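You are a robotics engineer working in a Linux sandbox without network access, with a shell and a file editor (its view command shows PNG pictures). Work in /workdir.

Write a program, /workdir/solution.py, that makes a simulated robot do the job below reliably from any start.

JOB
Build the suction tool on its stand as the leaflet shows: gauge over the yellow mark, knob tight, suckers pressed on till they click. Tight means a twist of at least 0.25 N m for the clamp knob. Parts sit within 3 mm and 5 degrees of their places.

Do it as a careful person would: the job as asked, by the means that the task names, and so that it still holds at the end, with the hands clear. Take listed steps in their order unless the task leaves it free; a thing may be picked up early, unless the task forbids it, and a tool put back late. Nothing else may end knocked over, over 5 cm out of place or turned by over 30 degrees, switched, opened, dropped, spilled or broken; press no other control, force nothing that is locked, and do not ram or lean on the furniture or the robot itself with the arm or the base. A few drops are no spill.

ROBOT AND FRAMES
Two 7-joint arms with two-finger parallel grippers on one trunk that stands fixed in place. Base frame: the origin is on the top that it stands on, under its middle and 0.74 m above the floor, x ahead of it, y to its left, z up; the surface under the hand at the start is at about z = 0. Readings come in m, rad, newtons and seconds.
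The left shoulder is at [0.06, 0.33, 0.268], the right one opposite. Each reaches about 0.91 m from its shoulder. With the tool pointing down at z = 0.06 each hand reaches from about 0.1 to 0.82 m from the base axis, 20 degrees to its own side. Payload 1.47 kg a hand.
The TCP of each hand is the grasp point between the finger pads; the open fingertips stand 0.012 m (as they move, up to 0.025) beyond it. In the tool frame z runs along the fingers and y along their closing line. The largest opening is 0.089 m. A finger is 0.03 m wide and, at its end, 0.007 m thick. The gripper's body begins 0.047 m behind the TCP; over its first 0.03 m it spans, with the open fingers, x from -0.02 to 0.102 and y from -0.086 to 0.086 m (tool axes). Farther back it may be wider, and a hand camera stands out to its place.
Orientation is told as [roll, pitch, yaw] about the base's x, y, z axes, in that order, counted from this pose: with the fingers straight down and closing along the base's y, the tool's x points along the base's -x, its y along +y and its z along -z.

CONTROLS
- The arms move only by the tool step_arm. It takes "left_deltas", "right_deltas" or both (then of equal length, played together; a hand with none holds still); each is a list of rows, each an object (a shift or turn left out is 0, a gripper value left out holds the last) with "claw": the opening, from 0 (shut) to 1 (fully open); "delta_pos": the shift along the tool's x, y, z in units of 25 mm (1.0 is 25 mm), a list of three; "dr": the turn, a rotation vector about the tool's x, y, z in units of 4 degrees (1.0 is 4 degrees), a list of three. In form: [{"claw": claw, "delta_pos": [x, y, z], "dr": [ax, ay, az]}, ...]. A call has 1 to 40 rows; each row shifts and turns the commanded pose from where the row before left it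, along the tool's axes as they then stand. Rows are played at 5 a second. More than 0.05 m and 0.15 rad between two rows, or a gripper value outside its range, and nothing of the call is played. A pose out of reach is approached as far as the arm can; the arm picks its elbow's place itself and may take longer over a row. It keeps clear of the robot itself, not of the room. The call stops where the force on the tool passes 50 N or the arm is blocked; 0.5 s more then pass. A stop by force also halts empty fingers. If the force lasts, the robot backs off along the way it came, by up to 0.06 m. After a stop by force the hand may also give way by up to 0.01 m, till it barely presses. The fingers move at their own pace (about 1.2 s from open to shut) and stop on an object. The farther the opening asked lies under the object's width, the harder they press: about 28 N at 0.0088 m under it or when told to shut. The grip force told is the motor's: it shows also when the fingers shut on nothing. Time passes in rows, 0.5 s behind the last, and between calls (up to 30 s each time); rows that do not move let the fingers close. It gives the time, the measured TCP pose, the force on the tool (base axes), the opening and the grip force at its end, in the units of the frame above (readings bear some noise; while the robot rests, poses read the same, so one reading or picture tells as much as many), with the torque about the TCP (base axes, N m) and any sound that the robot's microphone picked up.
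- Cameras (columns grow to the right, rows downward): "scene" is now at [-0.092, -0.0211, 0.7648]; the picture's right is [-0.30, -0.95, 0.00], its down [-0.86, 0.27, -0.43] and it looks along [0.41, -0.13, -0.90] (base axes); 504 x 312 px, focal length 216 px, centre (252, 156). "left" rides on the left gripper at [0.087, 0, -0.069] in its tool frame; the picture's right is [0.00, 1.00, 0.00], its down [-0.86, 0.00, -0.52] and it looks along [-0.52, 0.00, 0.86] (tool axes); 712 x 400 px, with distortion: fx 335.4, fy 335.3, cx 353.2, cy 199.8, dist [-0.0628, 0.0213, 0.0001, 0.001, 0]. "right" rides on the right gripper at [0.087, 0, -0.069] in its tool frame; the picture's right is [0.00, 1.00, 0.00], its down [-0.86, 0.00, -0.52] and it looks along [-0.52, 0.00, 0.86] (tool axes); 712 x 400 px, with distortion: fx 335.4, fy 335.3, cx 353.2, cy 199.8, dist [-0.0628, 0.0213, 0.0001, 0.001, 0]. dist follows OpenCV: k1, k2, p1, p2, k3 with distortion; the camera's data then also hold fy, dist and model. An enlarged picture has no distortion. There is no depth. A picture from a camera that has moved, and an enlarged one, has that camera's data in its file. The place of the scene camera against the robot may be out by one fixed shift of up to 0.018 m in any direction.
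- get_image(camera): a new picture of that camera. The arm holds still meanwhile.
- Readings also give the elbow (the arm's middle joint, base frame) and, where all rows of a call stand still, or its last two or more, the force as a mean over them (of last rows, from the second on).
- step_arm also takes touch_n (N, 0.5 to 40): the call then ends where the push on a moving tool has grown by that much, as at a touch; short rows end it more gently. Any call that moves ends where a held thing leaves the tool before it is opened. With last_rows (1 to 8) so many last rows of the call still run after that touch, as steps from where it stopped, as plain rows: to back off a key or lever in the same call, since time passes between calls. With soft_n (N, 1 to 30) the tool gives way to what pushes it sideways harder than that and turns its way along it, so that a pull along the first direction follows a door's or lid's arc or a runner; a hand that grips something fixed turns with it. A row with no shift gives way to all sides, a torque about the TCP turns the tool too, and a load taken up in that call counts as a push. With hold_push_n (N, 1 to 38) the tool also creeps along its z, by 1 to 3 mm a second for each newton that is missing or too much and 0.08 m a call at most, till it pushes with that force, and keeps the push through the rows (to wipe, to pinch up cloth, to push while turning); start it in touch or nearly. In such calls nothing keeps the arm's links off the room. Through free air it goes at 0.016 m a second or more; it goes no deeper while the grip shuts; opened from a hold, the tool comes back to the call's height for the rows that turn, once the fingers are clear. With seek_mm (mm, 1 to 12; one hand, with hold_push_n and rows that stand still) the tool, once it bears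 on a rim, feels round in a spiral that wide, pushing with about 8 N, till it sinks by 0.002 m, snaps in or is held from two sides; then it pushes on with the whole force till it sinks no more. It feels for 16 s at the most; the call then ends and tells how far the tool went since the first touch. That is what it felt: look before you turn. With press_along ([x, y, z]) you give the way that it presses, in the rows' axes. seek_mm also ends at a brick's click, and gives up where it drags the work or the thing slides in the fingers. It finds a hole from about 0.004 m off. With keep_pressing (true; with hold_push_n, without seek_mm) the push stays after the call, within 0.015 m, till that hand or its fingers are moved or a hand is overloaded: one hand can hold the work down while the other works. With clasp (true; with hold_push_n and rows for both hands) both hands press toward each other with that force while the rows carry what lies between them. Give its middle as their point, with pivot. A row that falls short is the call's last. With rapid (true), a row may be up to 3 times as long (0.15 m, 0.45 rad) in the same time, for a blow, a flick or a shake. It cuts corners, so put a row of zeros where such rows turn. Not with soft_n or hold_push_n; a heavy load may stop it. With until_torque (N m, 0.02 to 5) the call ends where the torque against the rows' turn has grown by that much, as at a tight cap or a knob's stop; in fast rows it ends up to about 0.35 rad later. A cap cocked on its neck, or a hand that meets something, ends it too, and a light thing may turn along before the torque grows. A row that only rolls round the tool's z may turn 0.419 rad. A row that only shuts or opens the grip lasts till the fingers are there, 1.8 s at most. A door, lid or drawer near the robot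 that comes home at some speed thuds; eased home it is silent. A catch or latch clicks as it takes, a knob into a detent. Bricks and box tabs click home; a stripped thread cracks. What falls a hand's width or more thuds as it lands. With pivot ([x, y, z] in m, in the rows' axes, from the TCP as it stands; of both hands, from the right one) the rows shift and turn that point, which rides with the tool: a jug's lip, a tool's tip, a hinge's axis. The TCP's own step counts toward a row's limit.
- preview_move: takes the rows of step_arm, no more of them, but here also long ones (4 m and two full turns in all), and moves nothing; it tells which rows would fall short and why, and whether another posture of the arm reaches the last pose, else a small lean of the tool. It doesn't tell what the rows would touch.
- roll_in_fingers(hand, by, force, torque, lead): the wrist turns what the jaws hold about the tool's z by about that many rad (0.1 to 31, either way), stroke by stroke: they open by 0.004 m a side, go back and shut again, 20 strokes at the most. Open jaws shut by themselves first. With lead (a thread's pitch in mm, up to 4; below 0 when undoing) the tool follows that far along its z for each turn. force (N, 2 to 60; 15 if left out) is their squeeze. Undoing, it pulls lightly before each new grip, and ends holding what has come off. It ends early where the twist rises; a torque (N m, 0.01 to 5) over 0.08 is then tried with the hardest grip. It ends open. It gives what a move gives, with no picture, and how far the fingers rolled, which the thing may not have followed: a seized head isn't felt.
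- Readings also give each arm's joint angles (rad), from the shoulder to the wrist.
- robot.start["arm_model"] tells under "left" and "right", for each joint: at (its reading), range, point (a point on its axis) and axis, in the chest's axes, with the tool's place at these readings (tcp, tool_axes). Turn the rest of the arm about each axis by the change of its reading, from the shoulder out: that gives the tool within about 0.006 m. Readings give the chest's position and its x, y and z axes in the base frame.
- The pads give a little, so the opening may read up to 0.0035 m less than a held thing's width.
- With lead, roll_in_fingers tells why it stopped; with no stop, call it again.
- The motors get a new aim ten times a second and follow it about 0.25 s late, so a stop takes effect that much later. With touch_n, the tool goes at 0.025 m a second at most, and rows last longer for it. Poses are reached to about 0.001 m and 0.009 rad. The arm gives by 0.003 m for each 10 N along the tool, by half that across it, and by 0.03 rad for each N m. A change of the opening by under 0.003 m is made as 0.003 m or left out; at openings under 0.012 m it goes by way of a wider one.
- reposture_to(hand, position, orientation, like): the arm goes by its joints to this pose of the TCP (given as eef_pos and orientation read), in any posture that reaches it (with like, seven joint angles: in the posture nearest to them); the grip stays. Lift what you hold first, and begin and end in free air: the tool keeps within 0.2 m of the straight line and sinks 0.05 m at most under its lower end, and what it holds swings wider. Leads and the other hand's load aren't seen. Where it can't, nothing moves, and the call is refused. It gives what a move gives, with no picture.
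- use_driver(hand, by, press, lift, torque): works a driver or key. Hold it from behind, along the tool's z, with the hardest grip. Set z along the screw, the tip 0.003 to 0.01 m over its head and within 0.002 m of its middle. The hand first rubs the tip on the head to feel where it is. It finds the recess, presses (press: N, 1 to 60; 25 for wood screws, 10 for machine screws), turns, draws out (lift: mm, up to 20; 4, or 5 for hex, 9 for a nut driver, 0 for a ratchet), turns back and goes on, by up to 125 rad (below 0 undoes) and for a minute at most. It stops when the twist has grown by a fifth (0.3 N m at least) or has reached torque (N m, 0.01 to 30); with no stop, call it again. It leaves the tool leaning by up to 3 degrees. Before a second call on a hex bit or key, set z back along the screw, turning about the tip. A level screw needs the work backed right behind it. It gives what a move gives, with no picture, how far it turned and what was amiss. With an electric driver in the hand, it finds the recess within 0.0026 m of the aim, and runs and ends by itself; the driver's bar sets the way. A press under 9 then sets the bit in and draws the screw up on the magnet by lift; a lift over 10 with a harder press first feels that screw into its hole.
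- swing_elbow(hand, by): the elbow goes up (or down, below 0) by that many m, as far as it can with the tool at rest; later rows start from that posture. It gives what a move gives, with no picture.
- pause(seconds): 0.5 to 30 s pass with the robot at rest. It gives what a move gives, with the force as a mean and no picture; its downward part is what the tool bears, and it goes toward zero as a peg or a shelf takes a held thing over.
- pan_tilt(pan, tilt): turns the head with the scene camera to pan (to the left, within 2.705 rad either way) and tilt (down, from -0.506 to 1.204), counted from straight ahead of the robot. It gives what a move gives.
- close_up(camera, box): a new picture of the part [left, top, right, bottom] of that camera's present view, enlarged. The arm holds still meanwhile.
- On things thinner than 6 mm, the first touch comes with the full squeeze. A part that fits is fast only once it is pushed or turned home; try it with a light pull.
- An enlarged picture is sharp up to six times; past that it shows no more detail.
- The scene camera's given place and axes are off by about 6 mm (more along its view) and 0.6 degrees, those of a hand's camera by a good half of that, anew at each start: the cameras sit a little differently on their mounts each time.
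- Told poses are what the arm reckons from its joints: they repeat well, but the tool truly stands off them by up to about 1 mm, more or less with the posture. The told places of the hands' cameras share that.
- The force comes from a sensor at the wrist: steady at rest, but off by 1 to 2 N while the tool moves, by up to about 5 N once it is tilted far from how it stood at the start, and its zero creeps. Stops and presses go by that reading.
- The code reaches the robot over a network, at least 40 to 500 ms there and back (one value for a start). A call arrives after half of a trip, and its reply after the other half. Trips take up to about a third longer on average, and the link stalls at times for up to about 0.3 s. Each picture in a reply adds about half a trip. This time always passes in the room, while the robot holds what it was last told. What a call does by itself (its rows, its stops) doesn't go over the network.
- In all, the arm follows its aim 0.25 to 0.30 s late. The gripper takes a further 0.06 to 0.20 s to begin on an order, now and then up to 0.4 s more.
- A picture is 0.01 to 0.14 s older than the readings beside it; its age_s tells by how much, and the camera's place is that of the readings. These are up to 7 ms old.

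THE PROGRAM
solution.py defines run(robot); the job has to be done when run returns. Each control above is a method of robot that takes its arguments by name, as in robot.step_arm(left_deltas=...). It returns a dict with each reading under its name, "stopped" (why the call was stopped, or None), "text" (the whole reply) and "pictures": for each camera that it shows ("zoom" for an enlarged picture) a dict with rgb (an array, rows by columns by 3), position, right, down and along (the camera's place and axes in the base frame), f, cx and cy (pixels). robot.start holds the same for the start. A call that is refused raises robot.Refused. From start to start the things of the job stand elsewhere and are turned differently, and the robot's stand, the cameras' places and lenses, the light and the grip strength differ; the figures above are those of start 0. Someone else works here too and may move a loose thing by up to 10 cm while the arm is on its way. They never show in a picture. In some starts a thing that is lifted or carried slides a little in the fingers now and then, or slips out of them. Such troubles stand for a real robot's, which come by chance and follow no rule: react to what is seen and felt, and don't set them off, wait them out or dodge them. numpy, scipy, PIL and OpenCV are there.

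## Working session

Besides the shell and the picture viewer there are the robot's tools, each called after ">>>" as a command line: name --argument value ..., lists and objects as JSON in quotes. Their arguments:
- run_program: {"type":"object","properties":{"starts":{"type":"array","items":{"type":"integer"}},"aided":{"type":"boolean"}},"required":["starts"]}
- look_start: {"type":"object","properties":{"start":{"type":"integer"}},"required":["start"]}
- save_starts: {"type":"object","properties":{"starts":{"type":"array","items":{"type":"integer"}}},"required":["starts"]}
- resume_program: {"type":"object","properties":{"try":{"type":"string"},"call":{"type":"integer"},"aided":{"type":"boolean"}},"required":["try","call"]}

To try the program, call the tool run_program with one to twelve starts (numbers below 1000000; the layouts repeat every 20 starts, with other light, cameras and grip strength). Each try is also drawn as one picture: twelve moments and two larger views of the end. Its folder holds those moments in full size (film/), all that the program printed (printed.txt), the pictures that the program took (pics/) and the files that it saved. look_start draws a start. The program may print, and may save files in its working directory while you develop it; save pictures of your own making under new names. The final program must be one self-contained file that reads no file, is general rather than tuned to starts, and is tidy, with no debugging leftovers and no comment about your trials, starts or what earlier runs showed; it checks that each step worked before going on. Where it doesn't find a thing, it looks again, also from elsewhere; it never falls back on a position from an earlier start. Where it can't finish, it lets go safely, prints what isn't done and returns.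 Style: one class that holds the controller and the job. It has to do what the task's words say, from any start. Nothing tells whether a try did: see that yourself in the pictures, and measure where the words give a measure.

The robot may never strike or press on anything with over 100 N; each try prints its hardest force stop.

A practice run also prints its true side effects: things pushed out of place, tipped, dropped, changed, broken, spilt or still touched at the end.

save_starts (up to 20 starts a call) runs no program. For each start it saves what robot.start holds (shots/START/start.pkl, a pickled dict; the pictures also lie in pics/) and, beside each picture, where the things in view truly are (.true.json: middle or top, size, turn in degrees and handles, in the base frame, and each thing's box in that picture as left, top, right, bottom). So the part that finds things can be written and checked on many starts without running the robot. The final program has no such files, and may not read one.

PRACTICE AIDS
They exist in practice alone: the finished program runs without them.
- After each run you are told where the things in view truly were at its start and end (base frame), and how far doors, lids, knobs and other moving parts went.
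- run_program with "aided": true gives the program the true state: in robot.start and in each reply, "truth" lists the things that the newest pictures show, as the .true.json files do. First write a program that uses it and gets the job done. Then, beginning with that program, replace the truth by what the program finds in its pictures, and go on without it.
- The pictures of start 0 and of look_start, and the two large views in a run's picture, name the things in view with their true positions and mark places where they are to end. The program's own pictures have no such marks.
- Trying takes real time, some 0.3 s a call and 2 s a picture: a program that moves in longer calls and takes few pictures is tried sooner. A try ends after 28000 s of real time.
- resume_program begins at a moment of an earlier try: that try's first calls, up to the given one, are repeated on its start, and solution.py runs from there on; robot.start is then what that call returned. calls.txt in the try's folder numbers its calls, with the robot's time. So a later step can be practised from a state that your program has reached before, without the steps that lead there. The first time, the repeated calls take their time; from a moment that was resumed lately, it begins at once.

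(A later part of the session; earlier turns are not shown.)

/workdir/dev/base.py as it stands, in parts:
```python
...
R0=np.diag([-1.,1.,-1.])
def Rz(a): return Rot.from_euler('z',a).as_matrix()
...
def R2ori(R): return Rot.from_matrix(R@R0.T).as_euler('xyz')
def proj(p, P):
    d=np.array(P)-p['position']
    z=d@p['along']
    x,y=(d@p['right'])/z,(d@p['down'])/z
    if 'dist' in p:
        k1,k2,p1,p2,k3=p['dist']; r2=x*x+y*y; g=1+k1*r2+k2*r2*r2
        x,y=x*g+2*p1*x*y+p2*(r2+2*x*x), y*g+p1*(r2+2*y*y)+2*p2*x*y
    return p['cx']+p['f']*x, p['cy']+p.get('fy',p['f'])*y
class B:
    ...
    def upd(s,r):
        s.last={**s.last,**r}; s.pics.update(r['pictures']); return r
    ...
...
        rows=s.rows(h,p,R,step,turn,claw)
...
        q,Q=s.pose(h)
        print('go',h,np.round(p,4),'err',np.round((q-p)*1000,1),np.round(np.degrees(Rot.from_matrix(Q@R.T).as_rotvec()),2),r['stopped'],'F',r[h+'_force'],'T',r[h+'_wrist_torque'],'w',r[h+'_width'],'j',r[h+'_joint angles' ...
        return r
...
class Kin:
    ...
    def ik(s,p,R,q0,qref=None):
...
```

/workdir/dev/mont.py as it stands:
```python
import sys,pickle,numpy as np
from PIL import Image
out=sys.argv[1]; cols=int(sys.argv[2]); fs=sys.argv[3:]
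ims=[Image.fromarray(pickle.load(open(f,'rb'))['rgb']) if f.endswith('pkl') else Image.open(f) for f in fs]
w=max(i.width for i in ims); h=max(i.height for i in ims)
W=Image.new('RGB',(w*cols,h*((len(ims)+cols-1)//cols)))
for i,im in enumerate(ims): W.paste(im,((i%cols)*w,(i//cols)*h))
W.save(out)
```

View /workdir/dev/t.png

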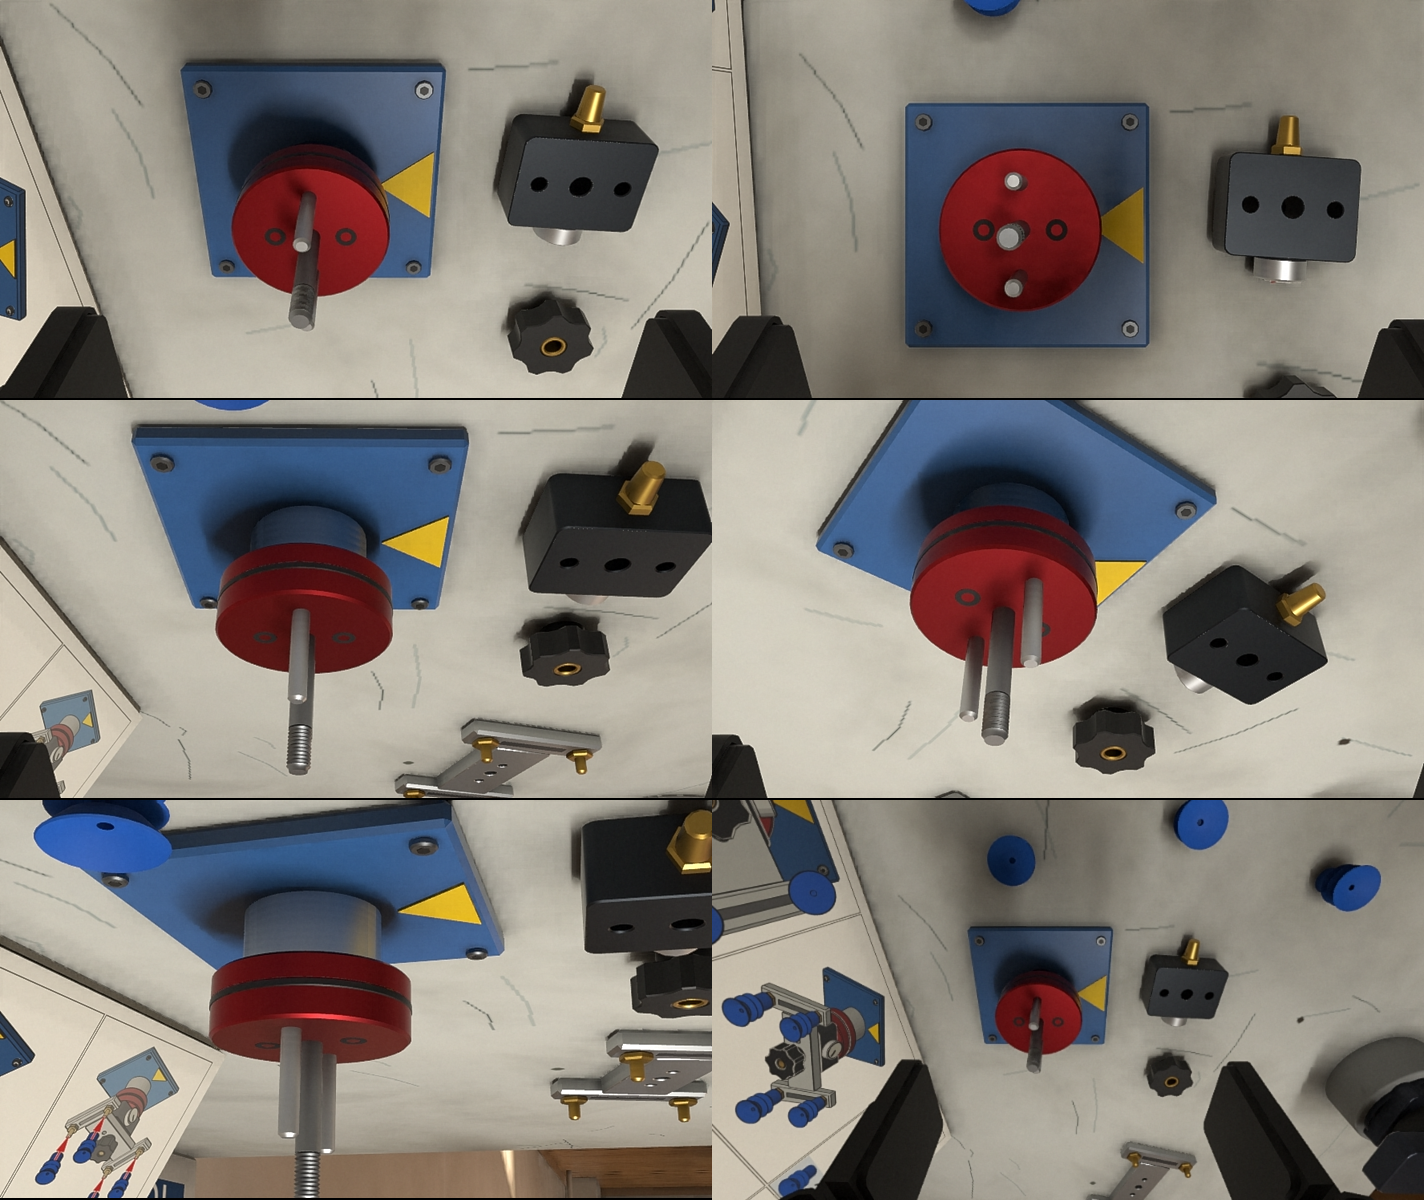

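View /workdir/dev/t2.png

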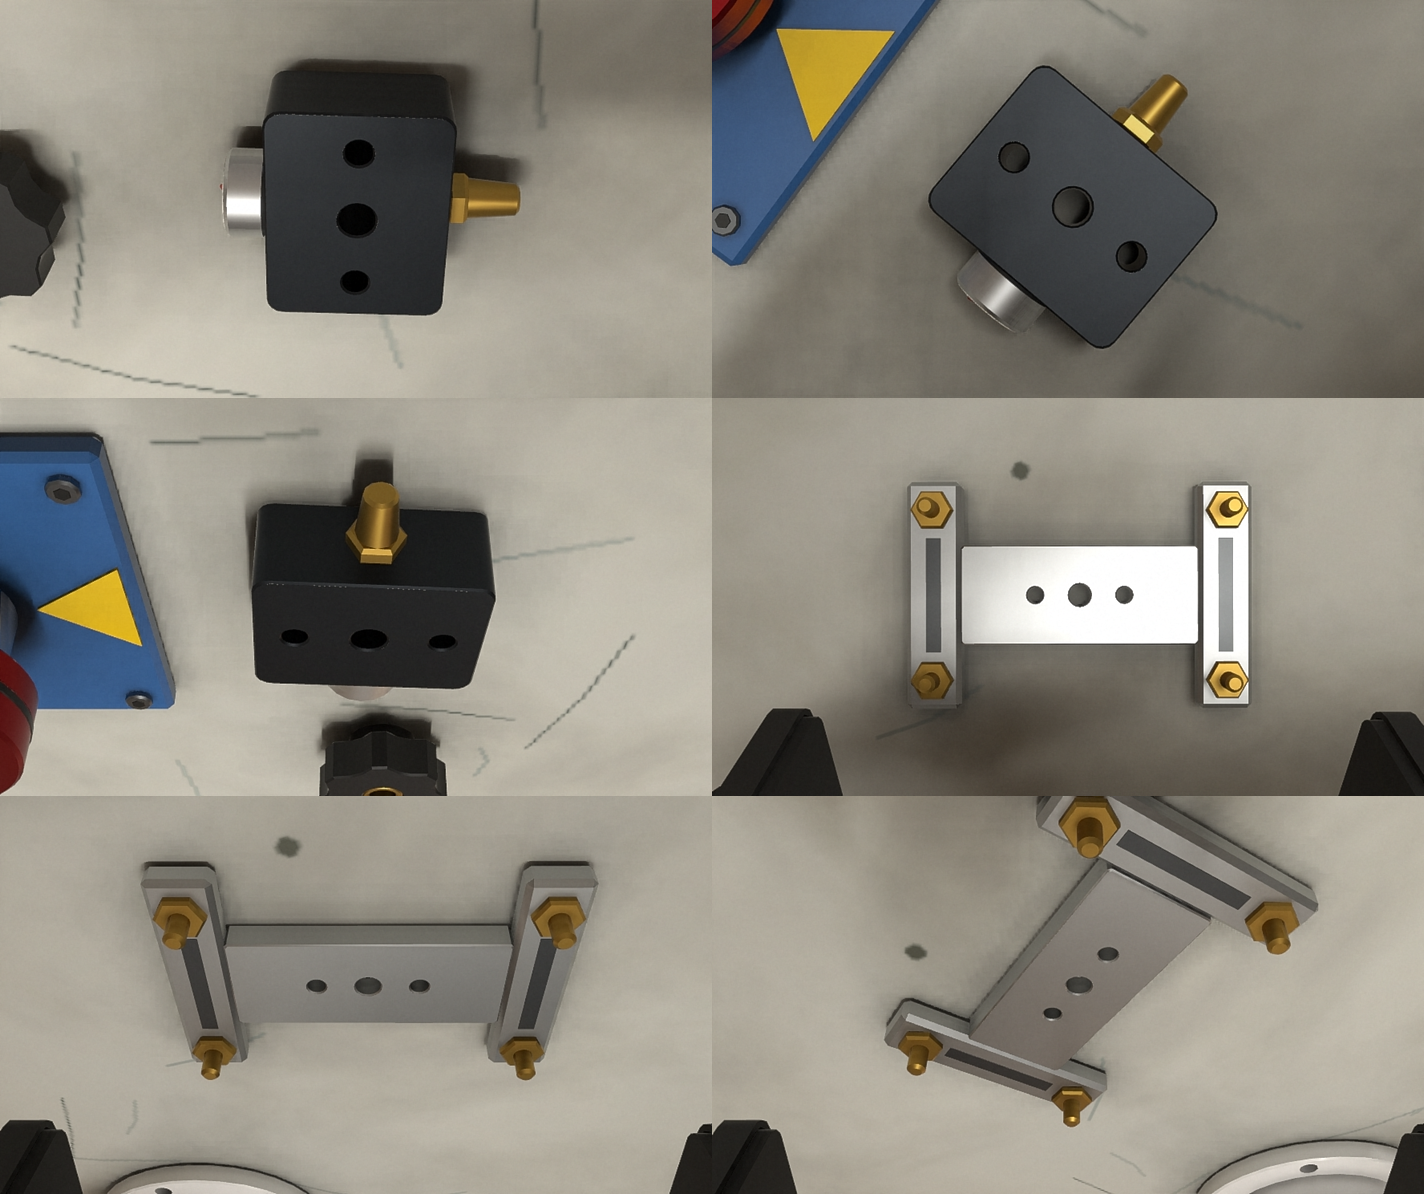

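View /workdir/dev/t3.png

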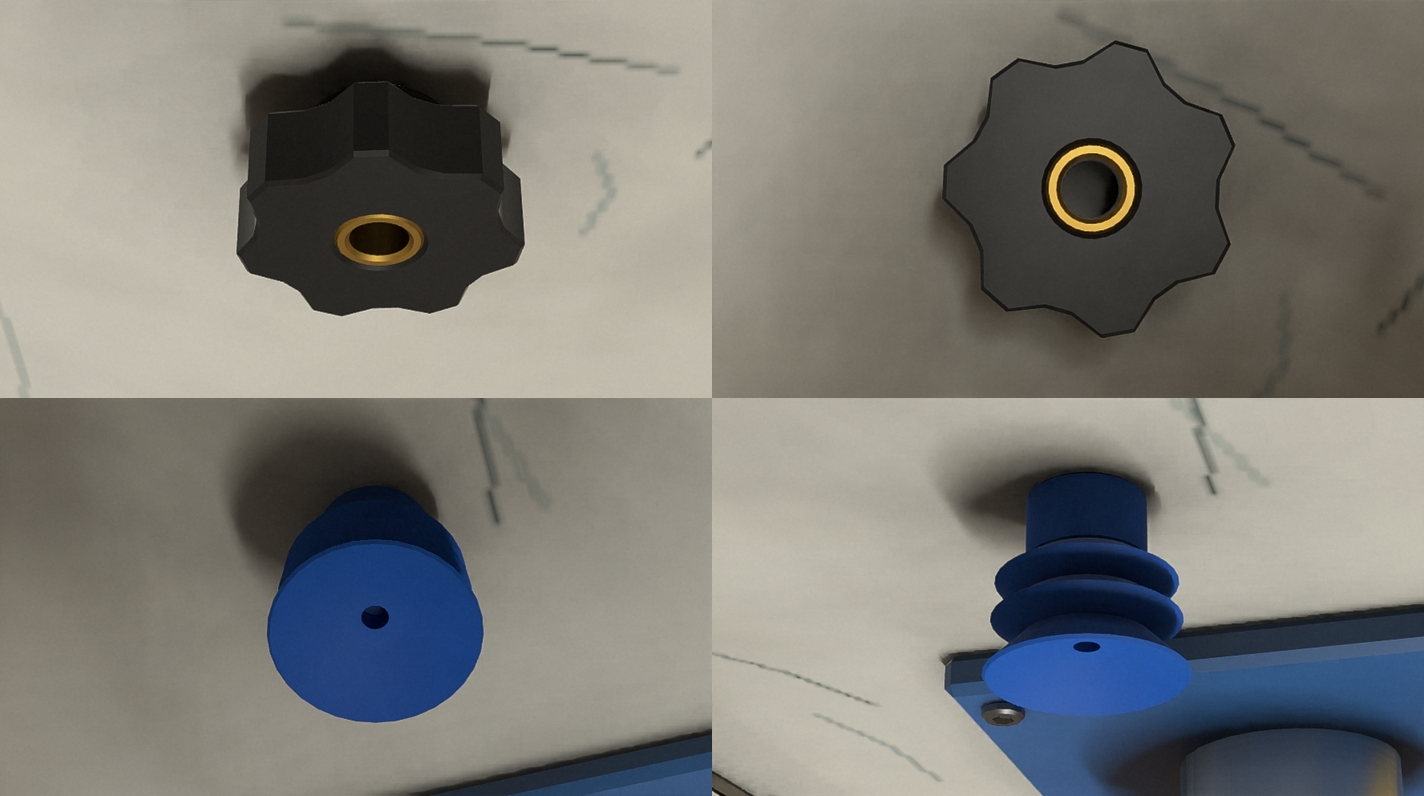

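```bash
cd /workdir; cat > dev/t.py <<'EOF'
exec(open('dev/base.py').read())
from scipy.optimize import least_squares
np.set_printoptions(precision=2,suppress=True,linewidth=150)
L=lambda n: pickle.load(open(f'runs/005_start0/{n}.pkl','rb'))
obs={
'studtop':{'stand1':(296,237),'stand0':(301,322),'stand2':(298,369),'stand3':(282,338)},
'pinA':{'stand1':(301,181),'stand0':(301,245),'stand2':(297,297),'stand3':(320,261),'stand4':(288,335)},
'pinB':{'stand1':(301,288),'stand3':(256,316)},
'ringY':{'stand1':(344,230),'stand0':(346,237),'stand2':(344,237),'stand4':(353,241)},
'ringX':{'stand1':(272,230),'stand0':(275,237),'stand2':(264,237),'stand3':(255,197),'stand4':(266,245)},
'ytip':{'stand1':(389,229),'stand2':(383,143),'stand4':(398,112),'block1':(102,141),'block2':(38,211)},
'yA':{'stand1':(432,187),'stand0':(433,152),'stand2':(448,116),'stand4':(464,84),'block1':(183,31),'block2':(117,172)},
'yB':{'stand1':(432,264),'stand0':(429,218),'stand2':(441,167),'stand4':(481,124),'block1':(65,29),'block2':(142,249)},
'screw1':{'stand1':(211,122),'stand0':(202,90),'stand2':(161,66),'stand3':(131,151)},
'screw2':{'stand1':(418,122),'stand0':(424,90),'stand2':(440,66),'stand3':(473,112),'stand4':(423,47),'block2':(63,92)},
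'screw3':{'stand1':(418,329),'stand0':(413,268),'stand2':(419,204),'stand4':(476,155),'block1':(11,220),'block2':(139,303)},
'screw4':{'stand1':(211,329),'stand0':(226,268),'stand2':(208,203)},
'bh0':{'block0':(356,219),'block1':(360,206),'block2':(368,240),'stand0':(581,186),'stand1':(581,207),'stand2':(617,164),'stand3':(534,260)},
'bh1':{'block0':(358,153),'block1':(302,157),'block2':(294,238),'stand0':(539,184),'stand1':(538,204),'stand2':(568,163),'stand3':(506,243)},
'bh2':{'block0':(354,282),'block1':(419,256),'block2':(442,243),'stand0':(622,189),'stand1':(623,210),'stand2':(667,166),'stand3':(562,276)},
'fh0':{'frame0':(367,197),'frame1':(368,190),'frame2':(367,189)},
'fh1':{'frame0':(323,197),'frame1':(316,190),'frame2':(340,217)},
'fh2':{'frame0':(412,197),'frame1':(419,190),'frame2':(396,158)},
'n1':{'frame0':(213,109),'frame1':(173,145),'frame2':(204,269)},
'n2':{'frame0':(520,109),'frame1':(565,145),'frame2':(378,51)},
'n3':{'frame0':(213,285),'frame1':(210,277),'frame2':(359,324)},
'n4':{'frame0':(520,285),'frame1':(525,277),'frame2':(566,150)},
'pc1':{'frame0':(250,148),'frame1':(225,150)},
'pc3':{'frame0':(250,245),'frame1':(241,226),'frame2':(351,271)},
'pc2':{'frame0':(486,148),'frame1':(512,150),'frame2':(399,71)},
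'pc4':{'frame0':(486,245),'frame1':(497,226),'frame2':(499,122)},
'knob':{'knob0':(380,239),'knob1':(379,188),'stand0':(553,346),'stand2':(567,268),'stand3':(402,352)},
'suckhole':{'suck0':(375,219),'suck1':(375,248),'stand4':(105,26)},
}
names=list(obs); pics={n:L(n) for o in obs.values() for n in o}
def cam(p,x):
    A=np.array([p['right'],p['down'],p['along']]).T
    q=dict(p); q['position']=p['position']+A@x[:3]; A=A@Rot.from_rotvec(x[3:6]).as_matrix()
    q['right'],q['down'],q['along']=A.T; return q
def res(x):
    r=[]
    for i,n in enumerate(names):
        for v,uv in obs[n].items():
            r+=list(np.array(proj(cam(pics[v],x),x[6+3*i:9+3*i]))-uv)
    return np.r_[r,x[:3]/0.003,x[3:6]/0.005]
x0=np.r_[np.zeros(6),np.tile([0.28,-0.05,0.02],len(names))]
s=least_squares(res,x0,loss='soft_l1')
print(s.x[:3]*1000,np.degrees(s.x[3:6]),np.sqrt(np.mean(s.fun**2)))
P={n:s.x[6+3*i:9+3*i]*1000 for i,n in enumerate(names)}
for n in names: print(n,P[n])
d=lambda a,b: print(a,b,np.linalg.norm(P[a]-P[b]).round(2))
for a,b in [('pinA','pinB'),('bh1','bh2'),('fh1','fh2'),('n1','n2'),('n1','n3'),('n2','n4'),('pc1','pc2'),('pc2','pc4'),('screw1','screw2'),('screw2','screw3'),('yA','yB'),('ringX','ringY')]: d(a,b)
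np.save('dev/cal5.npy',s.x[:6])
EOF
python3 dev/t.py
```

```text
[-2.27  2.09  7.82] [ 0.18 -0.06 -0.48] 17.05572052787134
studtop [ 339.32 -100.28   97.94]
pinA [ 339.28 -118.47   80.83]
pinB [339.38 -82.3   80.89]
ringY [ 325.35 -100.29   49.79]
ringX [ 353.58 -100.2    49.74]
ytip [310.7  -98.75   7.82]
yA [ 287.44 -117.58    8.86]
yB [287.6  -83.28   9.11]
screw1 [ 385.6  -145.76   10.36]
screw2 [ 293.54 -146.23    9.19]
screw3 [293.53 -54.44   9.48]
screw4 [385.56 -53.84   9.48]
bh0 [ 226.06 -109.     23.41]
bh1 [ 243.98 -110.11   23.63]
bh2 [ 207.94 -107.83   23.48]
fh0 [226.49 181.99   9.33]
fh1 [232.28 199.09   9.34]
fh2 [220.81 164.93   9.3 ]
n1 [277.3  227.52  21.42]
n2 [240.04 115.49  22.05]
n3 [213.21 248.56  22.35]
n4 [175.87 137.06  22.16]
pc1 [260.17 220.5    9.57]
pc3 [221.67 233.4    8.04]
pc2 [229.79 130.35   9.1 ]
pc4 [193.02 142.49   8.9 ]
knob [220.63 -12.81  20.27]
suckhole [ 353.99 -205.58   23.74]
pinA pinB 36.16
bh1 bh2 36.11
fh1 fh2 36.03
n1 n2 118.07
n1 n3 67.46
n2 n4 67.7
pc1 pc2 95.14
pc2 pc4 38.72
screw1 screw2 92.07
screw2 screw3 91.79
yA yB 34.31
ringX ringY 28.22
```

```bash
cd /workdir; cat >> dev/t.py <<'EOF'
for it in range(3):
  for i,n in enumerate(names):
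    for v,uv in list(obs[n].items()):
        e=np.array(proj(cam(pics[v],s.x),s.x[6+3*i:9+3*i]))-uv
        if np.linalg.norm(e)>(20,8,4)[it] and len(obs[n])>2: print('drop',n,v,e); del obs[n][v]
  s=least_squares(res,s.x,loss='soft_l1',x_scale=0.001)
print(s.x[:3]*1000,np.degrees(s.x[3:6]),np.sqrt(np.mean(s.fun**2)))
P={n:s.x[6+3*i:9+3*i]*1000 for i,n in enumerate(names)}
for n in names: print(n,P[n])
for v in pics:
    e=[np.array(proj(cam(pics[v],s.x),s.x[6+3*i:9+3*i]))-obs[n][v] for i,n in enumerate(names) if v in obs[n]]
    print(v,np.mean(e,0),np.std(e,0))
np.save('dev/cal5.npy',s.x[:6])
EOF
python3 dev/t.py | tail -n +43
```

```text
drop yB block1 [ 34.16 112.38]
drop screw1 stand3 [ 120.73 -169.87]
drop ytip stand1 [-11.79  -1.78]
[-2.38  2.05  7.86] [ 0.17 -0.04 -0.46] 0.6904989513001145
studtop [ 339.37 -100.29   97.92]
pinA [ 339.32 -118.48   80.82]
pinB [339.44 -82.32  80.89]
ringY [ 325.39 -100.3    49.78]
ringX [ 353.61 -100.21   49.73]
ytip [ 311.1  -100.94    9.15]
yA [ 287.46 -117.58    8.86]
yB [287.43 -83.11   8.9 ]
screw1 [ 385.49 -146.14   10.31]
screw2 [ 293.56 -146.23    9.17]
screw3 [293.56 -54.46   9.48]
screw4 [385.58 -53.88   9.48]
bh0 [ 226.09 -108.97   23.4 ]
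bh1 [ 244.01 -110.09   23.63]
bh2 [ 207.97 -107.8    23.48]
fh0 [226.51 182.01   9.32]
fh1 [232.3  199.11   9.32]
fh2 [220.83 164.96   9.29]
n1 [277.33 227.53  21.4 ]
n2 [240.06 115.51  22.04]
n3 [213.26 248.58  22.33]
n4 [175.88 137.1   22.15]
pc1 [260.2  220.52   9.56]
pc3 [221.69 233.43   8.02]
pc2 [229.81 130.38   9.09]
pc4 [193.04 142.52   8.88]
knob [220.67 -12.81  20.26]
suckhole [ 354.02 -205.6    23.72]
stand1 [-0.5  -0.05] [0.6  0.38]
stand0 [-0.02 -0.46] [0.55 0.52]
stand2 [-0.06  0.19] [0.63 0.52]
stand3 [ 0.36 -0.32] [0.72 0.56]
stand4 [0.31 0.15] [0.51 0.44]
block1 [-0.64  0.22] [0.29 0.19]
block2 [ 0.28 -0.05] [0.27 0.62]
block0 [-0.06  0.22] [0.11 0.36]
frame0 [-0.21  0.25] [0.46 1.08]
frame1 [ 0.31 -0.27] [0.69 0.52]
frame2 [-0.17  0.35] [1.12 0.63]
knob0 [-0.4  -0.25] [0. 0.]
knob1 [0.32 0.11] [0. 0.]
suck0 [0.5  0.13] [0. 0.]
suck1 [-0.21  0.06] [0. 0.]
```

```bash
cd /workdir; cat >> dev/base.py <<'EOF'
def ext(w): return 0.012+0.055*np.sqrt(1-((w/2-0.00889)/0.055)**2)-0.04204
def short(r,h):
    print('   t',r['time'],'p',r[h+'_eef_pos'],'o',r[h+'_orientation'],'F',r[h+'_force'],'T',r[h+'_wrist_torque'],'w',r[h+'_width'],r[h+'_grasp_force'],'stop',r['stopped'],[l for l in r['text'].split('\n') if not l.startswith(('left','right','chest','head','time'))])
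def T(yaw): return Rz(yaw)@R0
EOF
cat > dev/e1.py <<'EOF'
def run(robot):
    b=B(robot); h='right'
    b.go('left',[0.3,0.45,0.36],R0)
    k=Kin(robot.start,'right')
    yaw=np.arctan2(-110.09+107.8,244.01-207.97)+np.pi/2+np.pi
    p=np.array([0.226,-0.109,0.3]); R=T(yaw)
    q,e=k.ik(p,R,[0,0,0,1.5,0,1.5,0.0])
    r=b.upd(robot.reposture_to(hand='right',position=p.tolist(),orientation=R2ori(R).tolist(),like=q.tolist()))
    short(r,h)
    b.go(h,[0.226,-0.109,0.1],R,claw=0.8)
    def st(rows,**kw):
        r=b.upd(robot.step_arm(right_deltas=rows,**kw)); short(r,h); return r
    print('still rows')
    for i in range(3): st([{'delta_pos':[0,0,0]}])
    print('pause'); short(b.upd(robot.pause(seconds=1)),h)
    print('0.2 mm steps')
    for i in range(5): st([{'delta_pos':[0.008,0,0]}])
    for i in range(5): st([{'delta_pos':[0,-0.008,0]}])
    print('converge')
    for i in range(4): b.go(h,[0.226,-0.109,0.08],R)
    for i in range(3): b.go(h,[0.226,-0.109,0.005+ext(0.056)],R,step=0.015)
    r=st([{'claw':0.0}])
    r=b.upd(robot.get_image(camera=h))
    b.go(h,[0.226,-0.109,0.16],R,step=0.02)
    r=b.upd(robot.get_image(camera=h))
    b.go(h,[0.28,-0.1003,0.16],T(0))
    for i in range(3): b.go(h,[0.3394,-0.1003,0.0985+0.005+0.005+ext(0.056)],T(0),step=0.02)
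    r=b.upd(robot.get_image(camera=h))
    st([{'delta_pos':[0,0,0.08]}]*35,touch_n=8)
    r=b.upd(robot.get_image(camera=h))
    print(r['truth'])
EOF
cat dev/base.py dev/e1.py > solution.py
```

```text
(no output)
```

>>> run_program --starts '[0]' --aided true

```text
start 0: the program ran to its end; ended at 45 s after 35 calls; force stops 0; side effects: vt block is still touched; picture: runs/006_start0/film.png
truly, at the start (base frame, m): ejector block middle [0.226, -0.112, 0.012], turned 176.0 degrees; suction frame middle [0.227, 0.183, 0.012], turned 71.0 degrees; clamp knob middle [0.221, -0.012, 0.011], turned -170.0 degrees; bellows sucker middle [0.129, -0.191, 0.015], turned 158.0 degrees; bellows sucker middle [0.354, -0.205, 0.015], turned -139.0 degrees; bellows sucker middle [0.197, -0.349, 0.015], turned -138.0 degrees; bellows sucker middle [0.24, -0.228, 0.015], turned 93.0 degrees; leaflet middle [0.56, -0.112, 0.133], turned -86.0 degrees
truly, at the end (base frame, m): ejector block middle [0.344, -0.1, 0.062], turned -90.0 degrees; suction frame middle [0.227, 0.183, 0.012], turned 71.0 degrees; clamp knob middle [0.221, -0.012, 0.011], turned -170.0 degrees; bellows sucker middle [0.129, -0.191, 0.015], turned 158.0 degrees; bellows sucker middle [0.354, -0.205, 0.015], turned -139.0 degrees; bellows sucker middle [0.197, -0.349, 0.015], turned -138.0 degrees; bellows sucker middle [0.24, -0.228, 0.015], turned 93.0 degrees; leaflet middle [0.56, -0.112, 0.133], turned -86.0 degrees
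 0.226 -0.109  0.16 ] err [ 0.6 -0.3  0.2] [-0.13 -0.22  0.13] None F [0.1, 0.1, -1.8] T [-0.01, 0.01, 0.0] w 0.0561 j [0.913, -0.611, 0.014, 2.787, 0.005, 0.967, -0.59]
go right [ 0.28   -0.1003  0.16  ] err [ 0.6  0.6 -0.4] [-0.11  0.29  0.11] None F [0.0, 0.0, -1.5] T [0.02, -0.01, 0.0] w 0.0561 j [1.182, -0.456, -0.37, 2.656, -0.197, 0.929, -2.176]
go right [ 0.3394 -0.1003  0.13  ] err [ 0.4  0.1 -0.2] [0.11 0.   0.  ] None F [-0.2, -0.2, -2.1] T [0.03, -0.03, -0.01] w 0.0561 j [1.171, -0.239, -0.487, 2.571, -0.155, 0.787, -2.334]
go right [ 0.3394 -0.1003  0.13  ] err [-0.9  0.1  0.3] [0.11 0.   0.  ] None F [-0.1, -0.2, -1.6] T [0.03, -0.02, -0.01] w 0.0561 j [1.171, -0.243, -0.483, 2.573, -0.157, 0.789, -2.33]
go right [ 0.3394 -0.1003  0.13  ] err [ 0.3 -0.3 -0.3] [0.11 0.   0.  ] None F [0.0, 0.1, -1.6] T [0.0, 0.0, 0.0] w 0.0561 j [1.171, -0.239, -0.487, 2.573, -0.155, 0.787, -2.334]
   t 44.9 p [0.3405, -0.1003, 0.0795] o [-0.002, 0.0, -0.002] F [3.1, -0.3, -0.4] T [0.01, 0.0, 0.04] w 0.0561 27.5 stop stopped in row 28 (right hand): the force on the tool changed by as much as was asked; the commanded pose now lies on the row's line, as far along as the tool got ["stopped in row 28 (right hand): the force on the tool changed by as much as was asked; the commanded pose now lies on the row's line, as far along as the tool got"]
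[{'name': 'ejector block', 'centre': [0.344, -0.1, 0.062], 'size': [0.056, 0.072, 0.024], 'yaw': -90.0, 'tilt': 0, 'foot_top_z': [0.05, 0.075]}, {'name': 'suction frame', 'centre': [0.227, 0.183, 0.012], 'size': [0.14, 0.092, 0.024], 'yaw': 71.0, 'tilt': 0, 'foot_top_z': [0.0, 0.024]}, {'name': 'clamp knob', 'centre': [0.221, -0.012, 0.011], 'size': [0.04, 0.04, 0.021], 'yaw': -170.0, 'tilt': 0, 'foot_top_z': [0.0, 0.021]}, {'name': 'bellows sucker', 'centre': [0.129, -0.191, 0.015], 'size': [0.03, 0.03, 0.029], 'yaw': 158.0, 'tilt': 0, 'foot_top_z': [0.0, 0.029]}, {'name': 'bellows sucker', 'centre': [0.354, -0.205, 0.015], 'size': [0.03, 0.03, 0.029], 'yaw': -139.0, 'tilt': 0, 'foot_top_z': [0.0, 0.029]}, {'name': 'bellows sucker', 'centre': [0.197, -0.349, 0.015], 'size': [0.03, 0.03, 0.029], 'yaw': -138.0, 'tilt': 0, 'foot_top_z': [0.0, 0.029]}, {'name': 'bellows sucker', 'centre': [0.24, -0.228, 0.015], 'size': [0.03, 0.03, 0.029], 'yaw': 93.0, 'tilt': 0, 'foot_top_z': [0.0, 0.029]}, {'name': 'leaflet', 'centre': [0.56, -0.112, 0.133], 'size': [0.42, 0.193, 0.265], 'yaw': -86.0, 'tilt': 0, 'foot_top_z': [0.0, 0.265]}]
```

```bash
cd /workdir; cut -c1-230 runs/006_start0/printed.txt | head -32; ls runs/006_start0/pics; python3 dev/mont.py dev/t.png 2 $(ls runs/006_start0/pics/*right.png | tail -4)
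```

```text
go left [0.3  0.45 0.36] err [-0.1  0.2 -0.3] [ 0.    0.   -0.11] None F [0.0, 0.1, 0.1] T [0.0, 0.0, 0.01] w 0.0887 j [0.731, -1.025, -0.611, 2.215, -0.529, 1.82, -2.906]
   t 7.4 p [0.2263, -0.109, 0.3003] o [0.002, 0.002, -1.634] F [-0.1, 0.0, 0.2] T [0.01, -0.01, 0.0] w 0.0887 0.1 stop None []
go right [ 0.226 -0.109  0.1  ] err [-1.1 -0.7 -0.9] [-0.27  0.25  0.01] None F [0.1, 0.2, -0.3] T [-0.02, 0.01, 0.01] w 0.0707 j [0.895, -0.459, 0.037, 2.885, 0.024, 0.721, -0.599]
still rows
   t 10.2 p [0.2248, -0.1092, 0.0994] o [-0.002, -0.004, -1.634] F [0.0, 0.2, 0.1] T [-0.02, 0.01, 0.0] w 0.0707 0.0 stop None []
   t 11.0 p [0.2248, -0.1093, 0.0994] o [-0.002, -0.004, -1.634] F [0.1, 0.0, 0.1] T [0.01, 0.01, 0.0] w 0.0707 0.2 stop None []
   t 11.8 p [0.2248, -0.1093, 0.0994] o [-0.002, -0.004, -1.634] F [0.3, -0.1, 0.0] T [0.02, 0.04, 0.0] w 0.0707 0.1 stop None []
pause
   t 13.4 p [0.2248, -0.1093, 0.0994] o [-0.002, -0.004, -1.634] F [0.1, 0.1, -0.1] T [0.0, 0.01, 0.0] w 0.0707 0.0 stop None []
0.2 mm steps
   t 14.2 p [0.2248, -0.1093, 0.0994] o [-0.002, -0.004, -1.634] F [0.2, 0.0, 0.1] T [0.01, 0.02, 0.0] w 0.0707 0.1 stop None []
   t 15.0 p [0.2248, -0.1093, 0.0994] o [-0.002, -0.004, -1.634] F [0.1, 0.0, 0.0] T [0.0, 0.01, 0.0] w 0.0707 0.0 stop None []
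   t 15.8 p [0.225, -0.1084, 0.0993] o [-0.002, -0.004, -1.634] F [-0.1, -0.1, 0.1] T [0.01, -0.01, 0.0] w 0.0707 0.1 stop None []
   t 16.6 p [0.225, -0.1084, 0.0993] o [-0.002, -0.004, -1.634] F [0.1, 0.0, 0.1] T [0.01, 0.01, 0.0] w 0.0707 0.0 stop None []
   t 17.5 p [0.225, -0.1084, 0.0993] o [-0.002, -0.004, -1.634] F [0.2, -0.1, 0.3] T [0.01, 0.03, 0.0] w 0.0707 0.0 stop None []
   t 18.3 p [0.225, -0.1084, 0.0993] o [-0.002, -0.004, -1.634] F [0.3, 0.0, 0.1] T [0.0, 0.05, 0.0] w 0.0707 0.0 stop None []
   t 19.1 p [0.225, -0.1084, 0.0993] o [-0.002, -0.004, -1.634] F [0.1, -0.1, 0.1] T [0.02, 0.02, 0.0] w 0.0707 0.1 stop None []
   t 19.9 p [0.225, -0.1084, 0.0993] o [-0.002, -0.004, -1.634] F [-0.1, -0.1, -0.1] T [0.03, -0.01, 0.0] w 0.0707 0.1 stop None []
   t 20.7 p [0.225, -0.1084, 0.0993] o [-0.002, -0.004, -1.634] F [0.3, 0.0, 0.2] T [0.01, 0.04, 0.0] w 0.0707 0.0 stop None []
   t 21.6 p [0.224, -0.1081, 0.0993] o [-0.002, -0.004, -1.634] F [0.0, -0.1, 0.1] T [0.02, 0.0, 0.0] w 0.0707 0.2 stop None []
converge
go right [ 0.226 -0.109  0.08 ] err [ 0.8 -0.3  0.5] [0.24 0.1  0.13] None F [0.0, 0.1, 0.3] T [0.0, 0.0, 0.0] w 0.0707 j [0.894, -0.393, 0.035, 2.908, 0.028, 0.627, -0.607]
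go right [ 0.226 -0.109  0.08 ] err [-0.3 -0.1  0.1] [ 0.23 -0.01  0.13] None F [0.0, 0.2, 0.2] T [-0.02, 0.0, 0.01] w 0.0707 j [0.895, -0.396, 0.037, 2.909, 0.028, 0.625, -0.604]
go right [ 0.226 -0.109  0.08 ] err [-0.3  0.  -0.6] [-0.33  0.25 -0.39] None F [-0.1, -0.1, 0.1] T [0.01, -0.01, 0.0] w 0.0707 j [0.892, -0.386, 0.042, 2.902, 0.026, 0.63, -0.592]
go right [ 0.226 -0.109  0.08 ] err [-0.6 -0.1  0.4] [ 0.08 -0.52  0.13] None F [0.1, 0.1, 0.3] T [-0.01, 0.02, 0.0] w 0.0707 j [0.892, -0.4, 0.045, 2.913, 0.021, 0.621, -0.592]
go right [ 0.226  -0.109   0.0265] err [ 0.6  0.1 -0.6] [0.13 0.16 0.13] None F [-0.1, 0.2, -0.1] T [-0.03, -0.01, 0.0] w 0.0707 j [0.887, -0.154, 0.042, 2.932, 0.028, 0.363, -0.607]
go right [ 0.226  -0.109   0.0265] err [-0.3  0.1  0.6] [0.12 0.05 0.13] None F [0.0, 0.1, 0.1] T [0.0, 0.01, 0.0] w 0.0707 j [0.888, -0.162, 0.044, 2.936, 0.028, 0.367, -0.604]
go right [ 0.226  -0.109   0.0265] err [-0.3 -0.1 -0.7] [-0.29  0.02 -0.39] None F [-0.2, 0.0, 0.0] T [0.01, -0.02, 0.0] w 0.0707 j [0.881, -0.154, 0.052, 2.932, 0.014, 0.367, -0.583]
   t 29.8 p [0.2257, -0.1092, 0.0263] o [0.002, -0.004, -1.641] F [-0.2, -0.1, 0.3] T [0.03, 0.08, 0.0] w 0.0561 27.4 stop None []
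go right [ 0.226 -0.109  0.16 ] err [ 0.6 -0.3  0.2] [-0.13 -0.22  0.13] None F [0.1, 0.1, -1.8] T [-0.01, 0.01, 0.0] w 0.0561 j [0.913, -0.611, 0.014, 2.787, 0.005, 0.967, -0.59]
go right [ 0.28   -0.1003  0.16  ] err [ 0.6  0.6 -0.4] [-0.11  0.29  0.11] None F [0.0, 0.0, -1.5] T [0.02, -0.01, 0.0] w 0.0561 j [1.182, -0.456, -0.37, 2.656, -0.197, 0.929, -2.176]
go right [ 0.3394 -0.1003  0.13  ] err [ 0.4  0.1 -0.2] [0.11 0.   0.  ] None F [-0.2, -0.2, -2.1] T [0.03, -0.03, -0.01] w 0.0561 j [1.171, -0.239, -0.487, 2.571, -0.155, 0.787, -2.334]
000_left.json
000_left.png
000_right.json
000_right.png
000_scene.json
000_scene.png
031_right.json
031_right.png
033_right.json
033_right.png
039_right.json
039_right.png
042_right.json
042_right.png
```

View /workdir/dev/t.png

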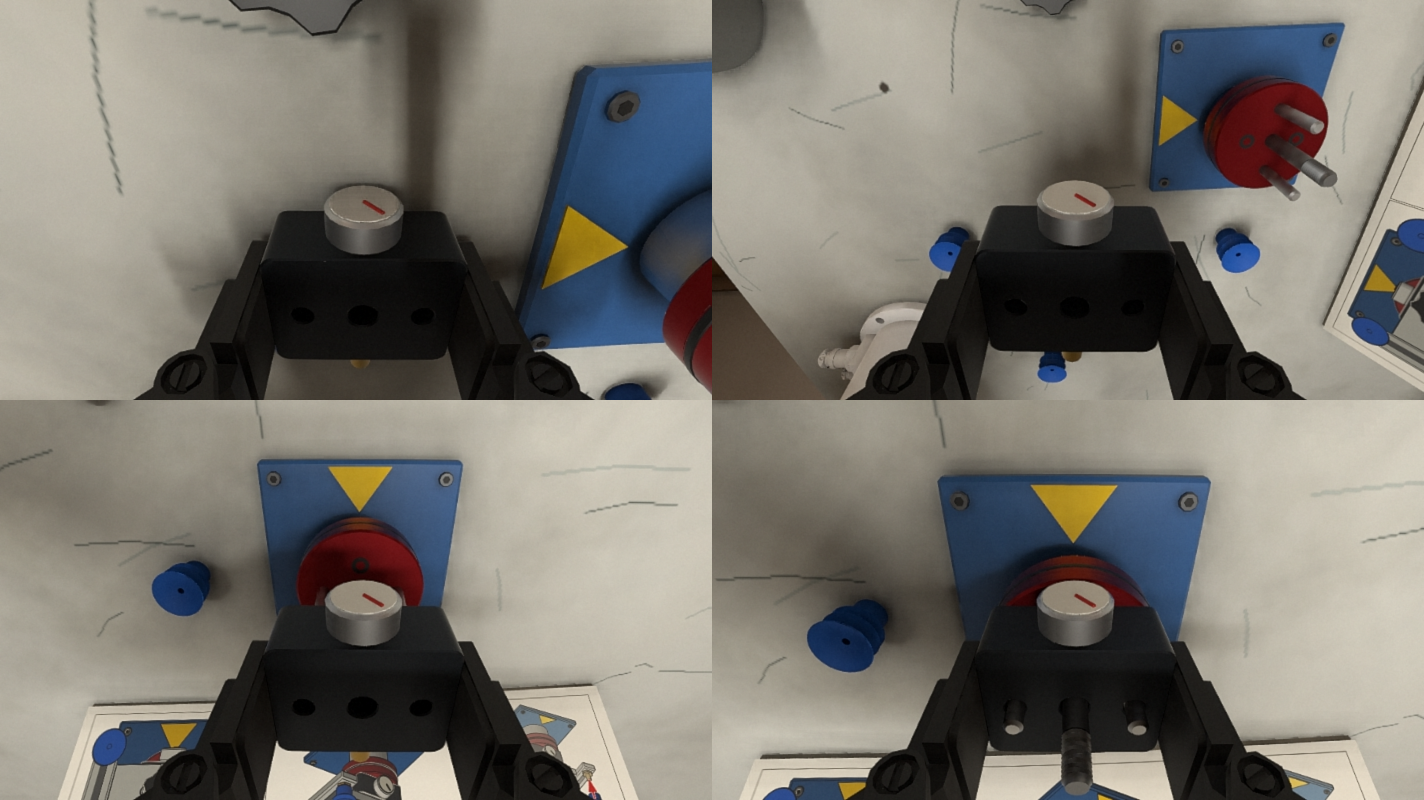

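```bash
cd /workdir; cat >> dev/base.py <<'EOF'
class C(B):
    def __init__(s,robot):
        super().__init__(robot); s.cmd={h:B.pose(s,h) for h in ('left','right')}
    def pose(s,h): return s.cmd[h]
    def meas(s,h): return B.pose(s,h)
    def go(s,h,p,R,step=0.04,turn=0.13,claw=None,**kw):
        p=np.array(p,float); p0=s.cmd[h][0]
        rows=s.rows(h,p,R,step,turn,claw)
        for i in range(0,len(rows),40):
            r=s.upd(s.r.step_arm(**{h+'_deltas':rows[i:i+40]},**kw))
            if r['stopped']: break
        q,Q=s.meas(h)
        if r['stopped']:
            d=(p-p0)/max(1e-9,np.linalg.norm(p-p0)); s.cmd[h]=(p0+d*((q-p0)@d),R)
        else: s.cmd[h]=(p,R)
        print('go',h,np.round(p,4),'err',np.round((q-p)*1000,1),np.round(np.degrees(Rot.from_matrix(Q@R.T).as_rotvec()),2),(r['stopped'] or '')[:60],'F',r[h+'_force'],'T',r[h+'_wrist_torque'],'w',r[h+'_width'],[l[:100] for l in r['text'].split('\n') if not l.startswith(('left','right','chest','head','time','stopped'))])
        return r
    def st(s,h,rows,sync=False,**kw):
        r=s.upd(s.r.step_arm(**{h+'_deltas':rows},**kw)); short(r,h)
        if sync: s.cmd[h]=s.meas(h)
        return r
    def rep(s,h,p,R,k,q7=0):
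        p=np.array(p,float)
        q,e=k.ik(p,R,[np.arctan2(p[1]-k.pt[0][1],p[0]-.06)*k.ax[0][2],0,0,1.5,0,1.5,q7])
        q[6]=(q[6]+np.pi)%(2*np.pi)-np.pi
        r=s.upd(s.r.reposture_to(hand=h,position=p.tolist(),orientation=R2ori(R).tolist(),like=q.tolist()))
        s.cmd[h]=(p,R); short(r,h); print('   like',np.round(q,2),r[h+'_joint angles'])
    def pic(s,h,name=None):
        r=s.upd(s.r.get_image(camera=h))
        if name: pickle.dump(r['pictures'][h],open(name+'.pkl','wb'))
        return r
def tr(r,name): print([ (t['centre'],t['yaw'],t['tilt'],t['foot_top_z']) for t in r['truth'] if name in t['name']])
EOF
cat > dev/e1.py <<'EOF'
def run(robot):
    b=C(robot); h='right'
    k=Kin(pickle.load(open('/workdir/shots/0/start.pkl','rb')),'right') if 'arm_model' not in robot.start else Kin(robot.start,'right')
    b.st(h,[{'claw':0.8}])
    S=np.array([0.3394,-0.1003,0])
    b.go(h,S+[0,0,0.2],T(0))
    # frame
    yaw=np.arctan2(199.11-164.96,232.3-220.83)+np.pi
    F=np.array([0.2265,0.182,0])
    b.rep(h,F+[0,0,0.2],T(yaw),k)
    b.go(h,F+[0,0,0.06],T(yaw),claw=0.6)
    b.go(h,F+[0,0,0.02],T(yaw),step=0.002,touch_n=4)
    z=b.meas(h)[0][2]; print('touch z',z,'model',ext(b.last[h+'_width']))
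    b.go(h,F+[0,0,z+0.003],T(yaw))
    b.st(h,[{'claw':0}])
    b.pic(h,'f0')
    b.go(h,F+[0,0,0.15],T(yaw),step=0.02)
    b.pic(h,'f1')
    b.go(h,S+[0,0,0.15],T(-np.pi/2))
    b.go(h,S+[0,0,0.0985+z+0.003+0.004],T(-np.pi/2),step=0.01)
    b.pic(h,'f2')
    b.go(h,S+[0,0,0.074+z-0.002],T(-np.pi/2),step=0.002,touch_n=8)
    tr(b.pic(h,'f3'),'frame')
    b.st(h,[{'claw':0.6}])
    b.go(h,S+[0,0,0.2],T(-np.pi/2))
    tr(b.pic(h,'f4'),'frame')
    # knob
    K=np.array([0.2207,-0.0128,0]); yaw=-np.pi/2
    b.go(h,K+[0,0,0.2],T(yaw),claw=0.65)
    b.go(h,K+[0,0,0.0238+0.005],T(yaw),step=0.015)
    b.st(h,[{'claw':0}])
    b.pic(h,'k0')
    b.go(h,K+[0,0,0.16],T(yaw),step=0.02)
    b.pic(h,'k1')
    b.go(h,S+[0,0,0.16],T(yaw))
    b.go(h,S+[0,0,0.0985+0.0288+0.006],T(yaw),step=0.01)
    b.pic(h,'k2')
    b.go(h,S+[0,0,0.0985+0.0288-0.012],T(yaw),step=0.001,touch_n=5)
    tr(b.pic(h,'k3'),'knob')
    for i in range(3):
        r=b.upd(robot.roll_in_fingers(hand=h,by=31,force=15,torque=0.35,lead=1.25)); short(r,h); print(r['right_joint angles'])
        tr(b.pic(h,'k%d'%(4+i)),'knob')
EOF
cat dev/base.py dev/e1.py > solution.py; tail -4 runs/006_start0/calls.txt
```

```text
32 38.5 s step_arm
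33 38.6 s get_image
34 44.9 s step_arm
35 45.0 s get_image
```

>>> resume_program --try "runs/006_start0" --call 34 --aided true

```text
start 0: the program ran to its end; ended at 242 s after 35 calls; force stops 0; side effects: none; picture: runs/007_start0/film.png
truly, at the start (base frame, m): ejector block middle [0.226, -0.112, 0.012], turned 176.0 degrees; suction frame middle [0.227, 0.183, 0.012], turned 71.0 degrees; clamp knob middle [0.221, -0.012, 0.011], turned -170.0 degrees; bellows sucker middle [0.129, -0.191, 0.015], turned 158.0 degrees; bellows sucker middle [0.354, -0.205, 0.015], turned -139.0 degrees; bellows sucker middle [0.197, -0.349, 0.015], turned -138.0 degrees; bellows sucker middle [0.24, -0.228, 0.015], turned 93.0 degrees; leaflet middle [0.56, -0.112, 0.133], turned -86.0 degrees
truly, at the end (base frame, m): ejector block middle [0.344, -0.1, 0.062], turned -90.0 degrees; suction frame middle [0.283, -0.064, 0.02], turned 68.0 degrees; clamp knob middle [0.34, -0.1, 0.095], turned -163.0 degrees; bellows sucker middle [0.129, -0.191, 0.015], turned 158.0 degrees; bellows sucker middle [0.354, -0.205, 0.015], turned -139.0 degrees; bellows sucker middle [0.24, -0.228, 0.015], turned 93.0 degrees; leaflet middle [0.56, -0.112, 0.133], turned -86.0 degrees
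]
go right [ 0.3394 -0.1003  0.104 ] err [-0.1 -1.9 25.9] [-0.23 -0.11 -0.18] stopped in row 6 (right hand): the force on the tool changed F [0.3, -3.4, -1.5] T [-0.16, -0.15, 0.0] w 0.0167 []
[([0.301, -0.059, 0.09], 95.0, 16, [0.058, 0.121])]
   t 67.7 p [0.3391, -0.0999, 0.131] o [0.002, -0.004, -1.574] F [-0.1, -0.3, 0.0] T [0.05, -0.01, -0.01] w 0.053 0.2 stop None []
go right [ 0.3394 -0.1003  0.2   ] err [ 0.2 -0.2  0.9] [-0.11 -0.17 -0.18]  F [0.0, -0.4, 0.3] T [0.08, -0.01, 0.0] w 0.053 []
[([0.295, -0.051, 0.053], 84.0, 39, [0.0, 0.107])]
go right [ 0.2207 -0.0128  0.2   ] err [ 0.5 -0.1  0.8] [-0.23 -0.11 -0.18]  F [-0.3, 0.0, -0.2] T [0.01, -0.04, 0.0] w 0.0571 []
go right [ 0.2207 -0.0128  0.0288] err [0.3 0.1 0.8] [-0.11 -0.17 -0.18]  F [-0.2, 0.0, 1.6] T [0.01, -0.03, -0.01] w 0.0571 []
   t 76.0 p [0.221, -0.0129, 0.0297] o [0.002, -0.004, -1.574] F [-0.2, -0.2, -0.3] T [0.04, -0.02, 0.0] w 0.0394 27.4 stop None []
go right [ 0.2207 -0.0128  0.16  ] err [ 0.2 -0.2 -0.6] [-0.23 -0.11 -0.18]  F [0.1, -0.2, -0.6] T [0.03, 0.02, -0.01] w 0.0394 []
go right [ 0.3394 -0.1003  0.16  ] err [ 0.   0.4 -0.1] [-0.11  0.11 -0.13]  F [-0.1, -0.2, -0.5] T [0.03, -0.02, -0.01] w 0.0394 []
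go right [ 0.3394 -0.1003  0.1333] err [0.1 0.2 0. ] [-0.11  0.11 -0.13]  F [-0.1, -0.1, -0.4] T [0.02, -0.02, -0.01] w 0.0394 []
go right [ 0.3394 -0.1003  0.1153] err [ 0.3 -0.2  5.1] [-0.11 -0.11 -0.07] stopped in row 17 (right hand): the force on the tool change F [0.1, -0.9, 0.3] T [0.07, -0.1, -0.03] w 0.0394 []
[([0.34, -0.1, 0.102], -170.0, 0, [0.092, 0.113])]
   t 153.3 p [0.3399, -0.0999, 0.1158] o [0.005, 0.002, 1.042] F [-0.1, -0.1, -0.6] T [0.02, -0.02, -0.01] w 0.0585 0.1 stop None ['fingers rolled: 19.373', 'strokes: 7']
[0.178, -0.201, 0.513, 2.581, 0.15, 0.745, 2.672]
[([0.34, -0.1, 0.098], 160.0, 0, [0.088, 0.109])]
   t 216.8 p [0.3397, -0.1, 0.1133] o [-0.004, -0.012, 1.032] F [0.0, -0.2, 0.0] T [0.04, 0.0, 0.0] w 0.0585 0.0 stop None ['fingers rolled: 15.708', 'strokes: 6']
[0.108, -0.215, 0.588, 2.599, 0.183, 0.717, 2.658]
[([0.34, -0.1, 0.095], -20.0, 0, [0.085, 0.106])]
   t 242.1 p [0.3397, -0.0999, 0.1132] o [-0.007, 0.009, 2.433] F [-0.3, -0.3, -0.7] T [0.05, -0.05, -0.01] w 0.0585 0.2 stop the twist at the wrist rose to the torque asked for ['fingers rolled: 2.618', 'strokes: 3', 'stopped: the twist at the wrist rose to the torque asked for']
[-0.03, -0.236, 0.731, 2.595, 0.227, 0.728, 1.229]
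[([0.34, -0.1, 0.095], -163.0, 0, [0.084, 0.105])]
```

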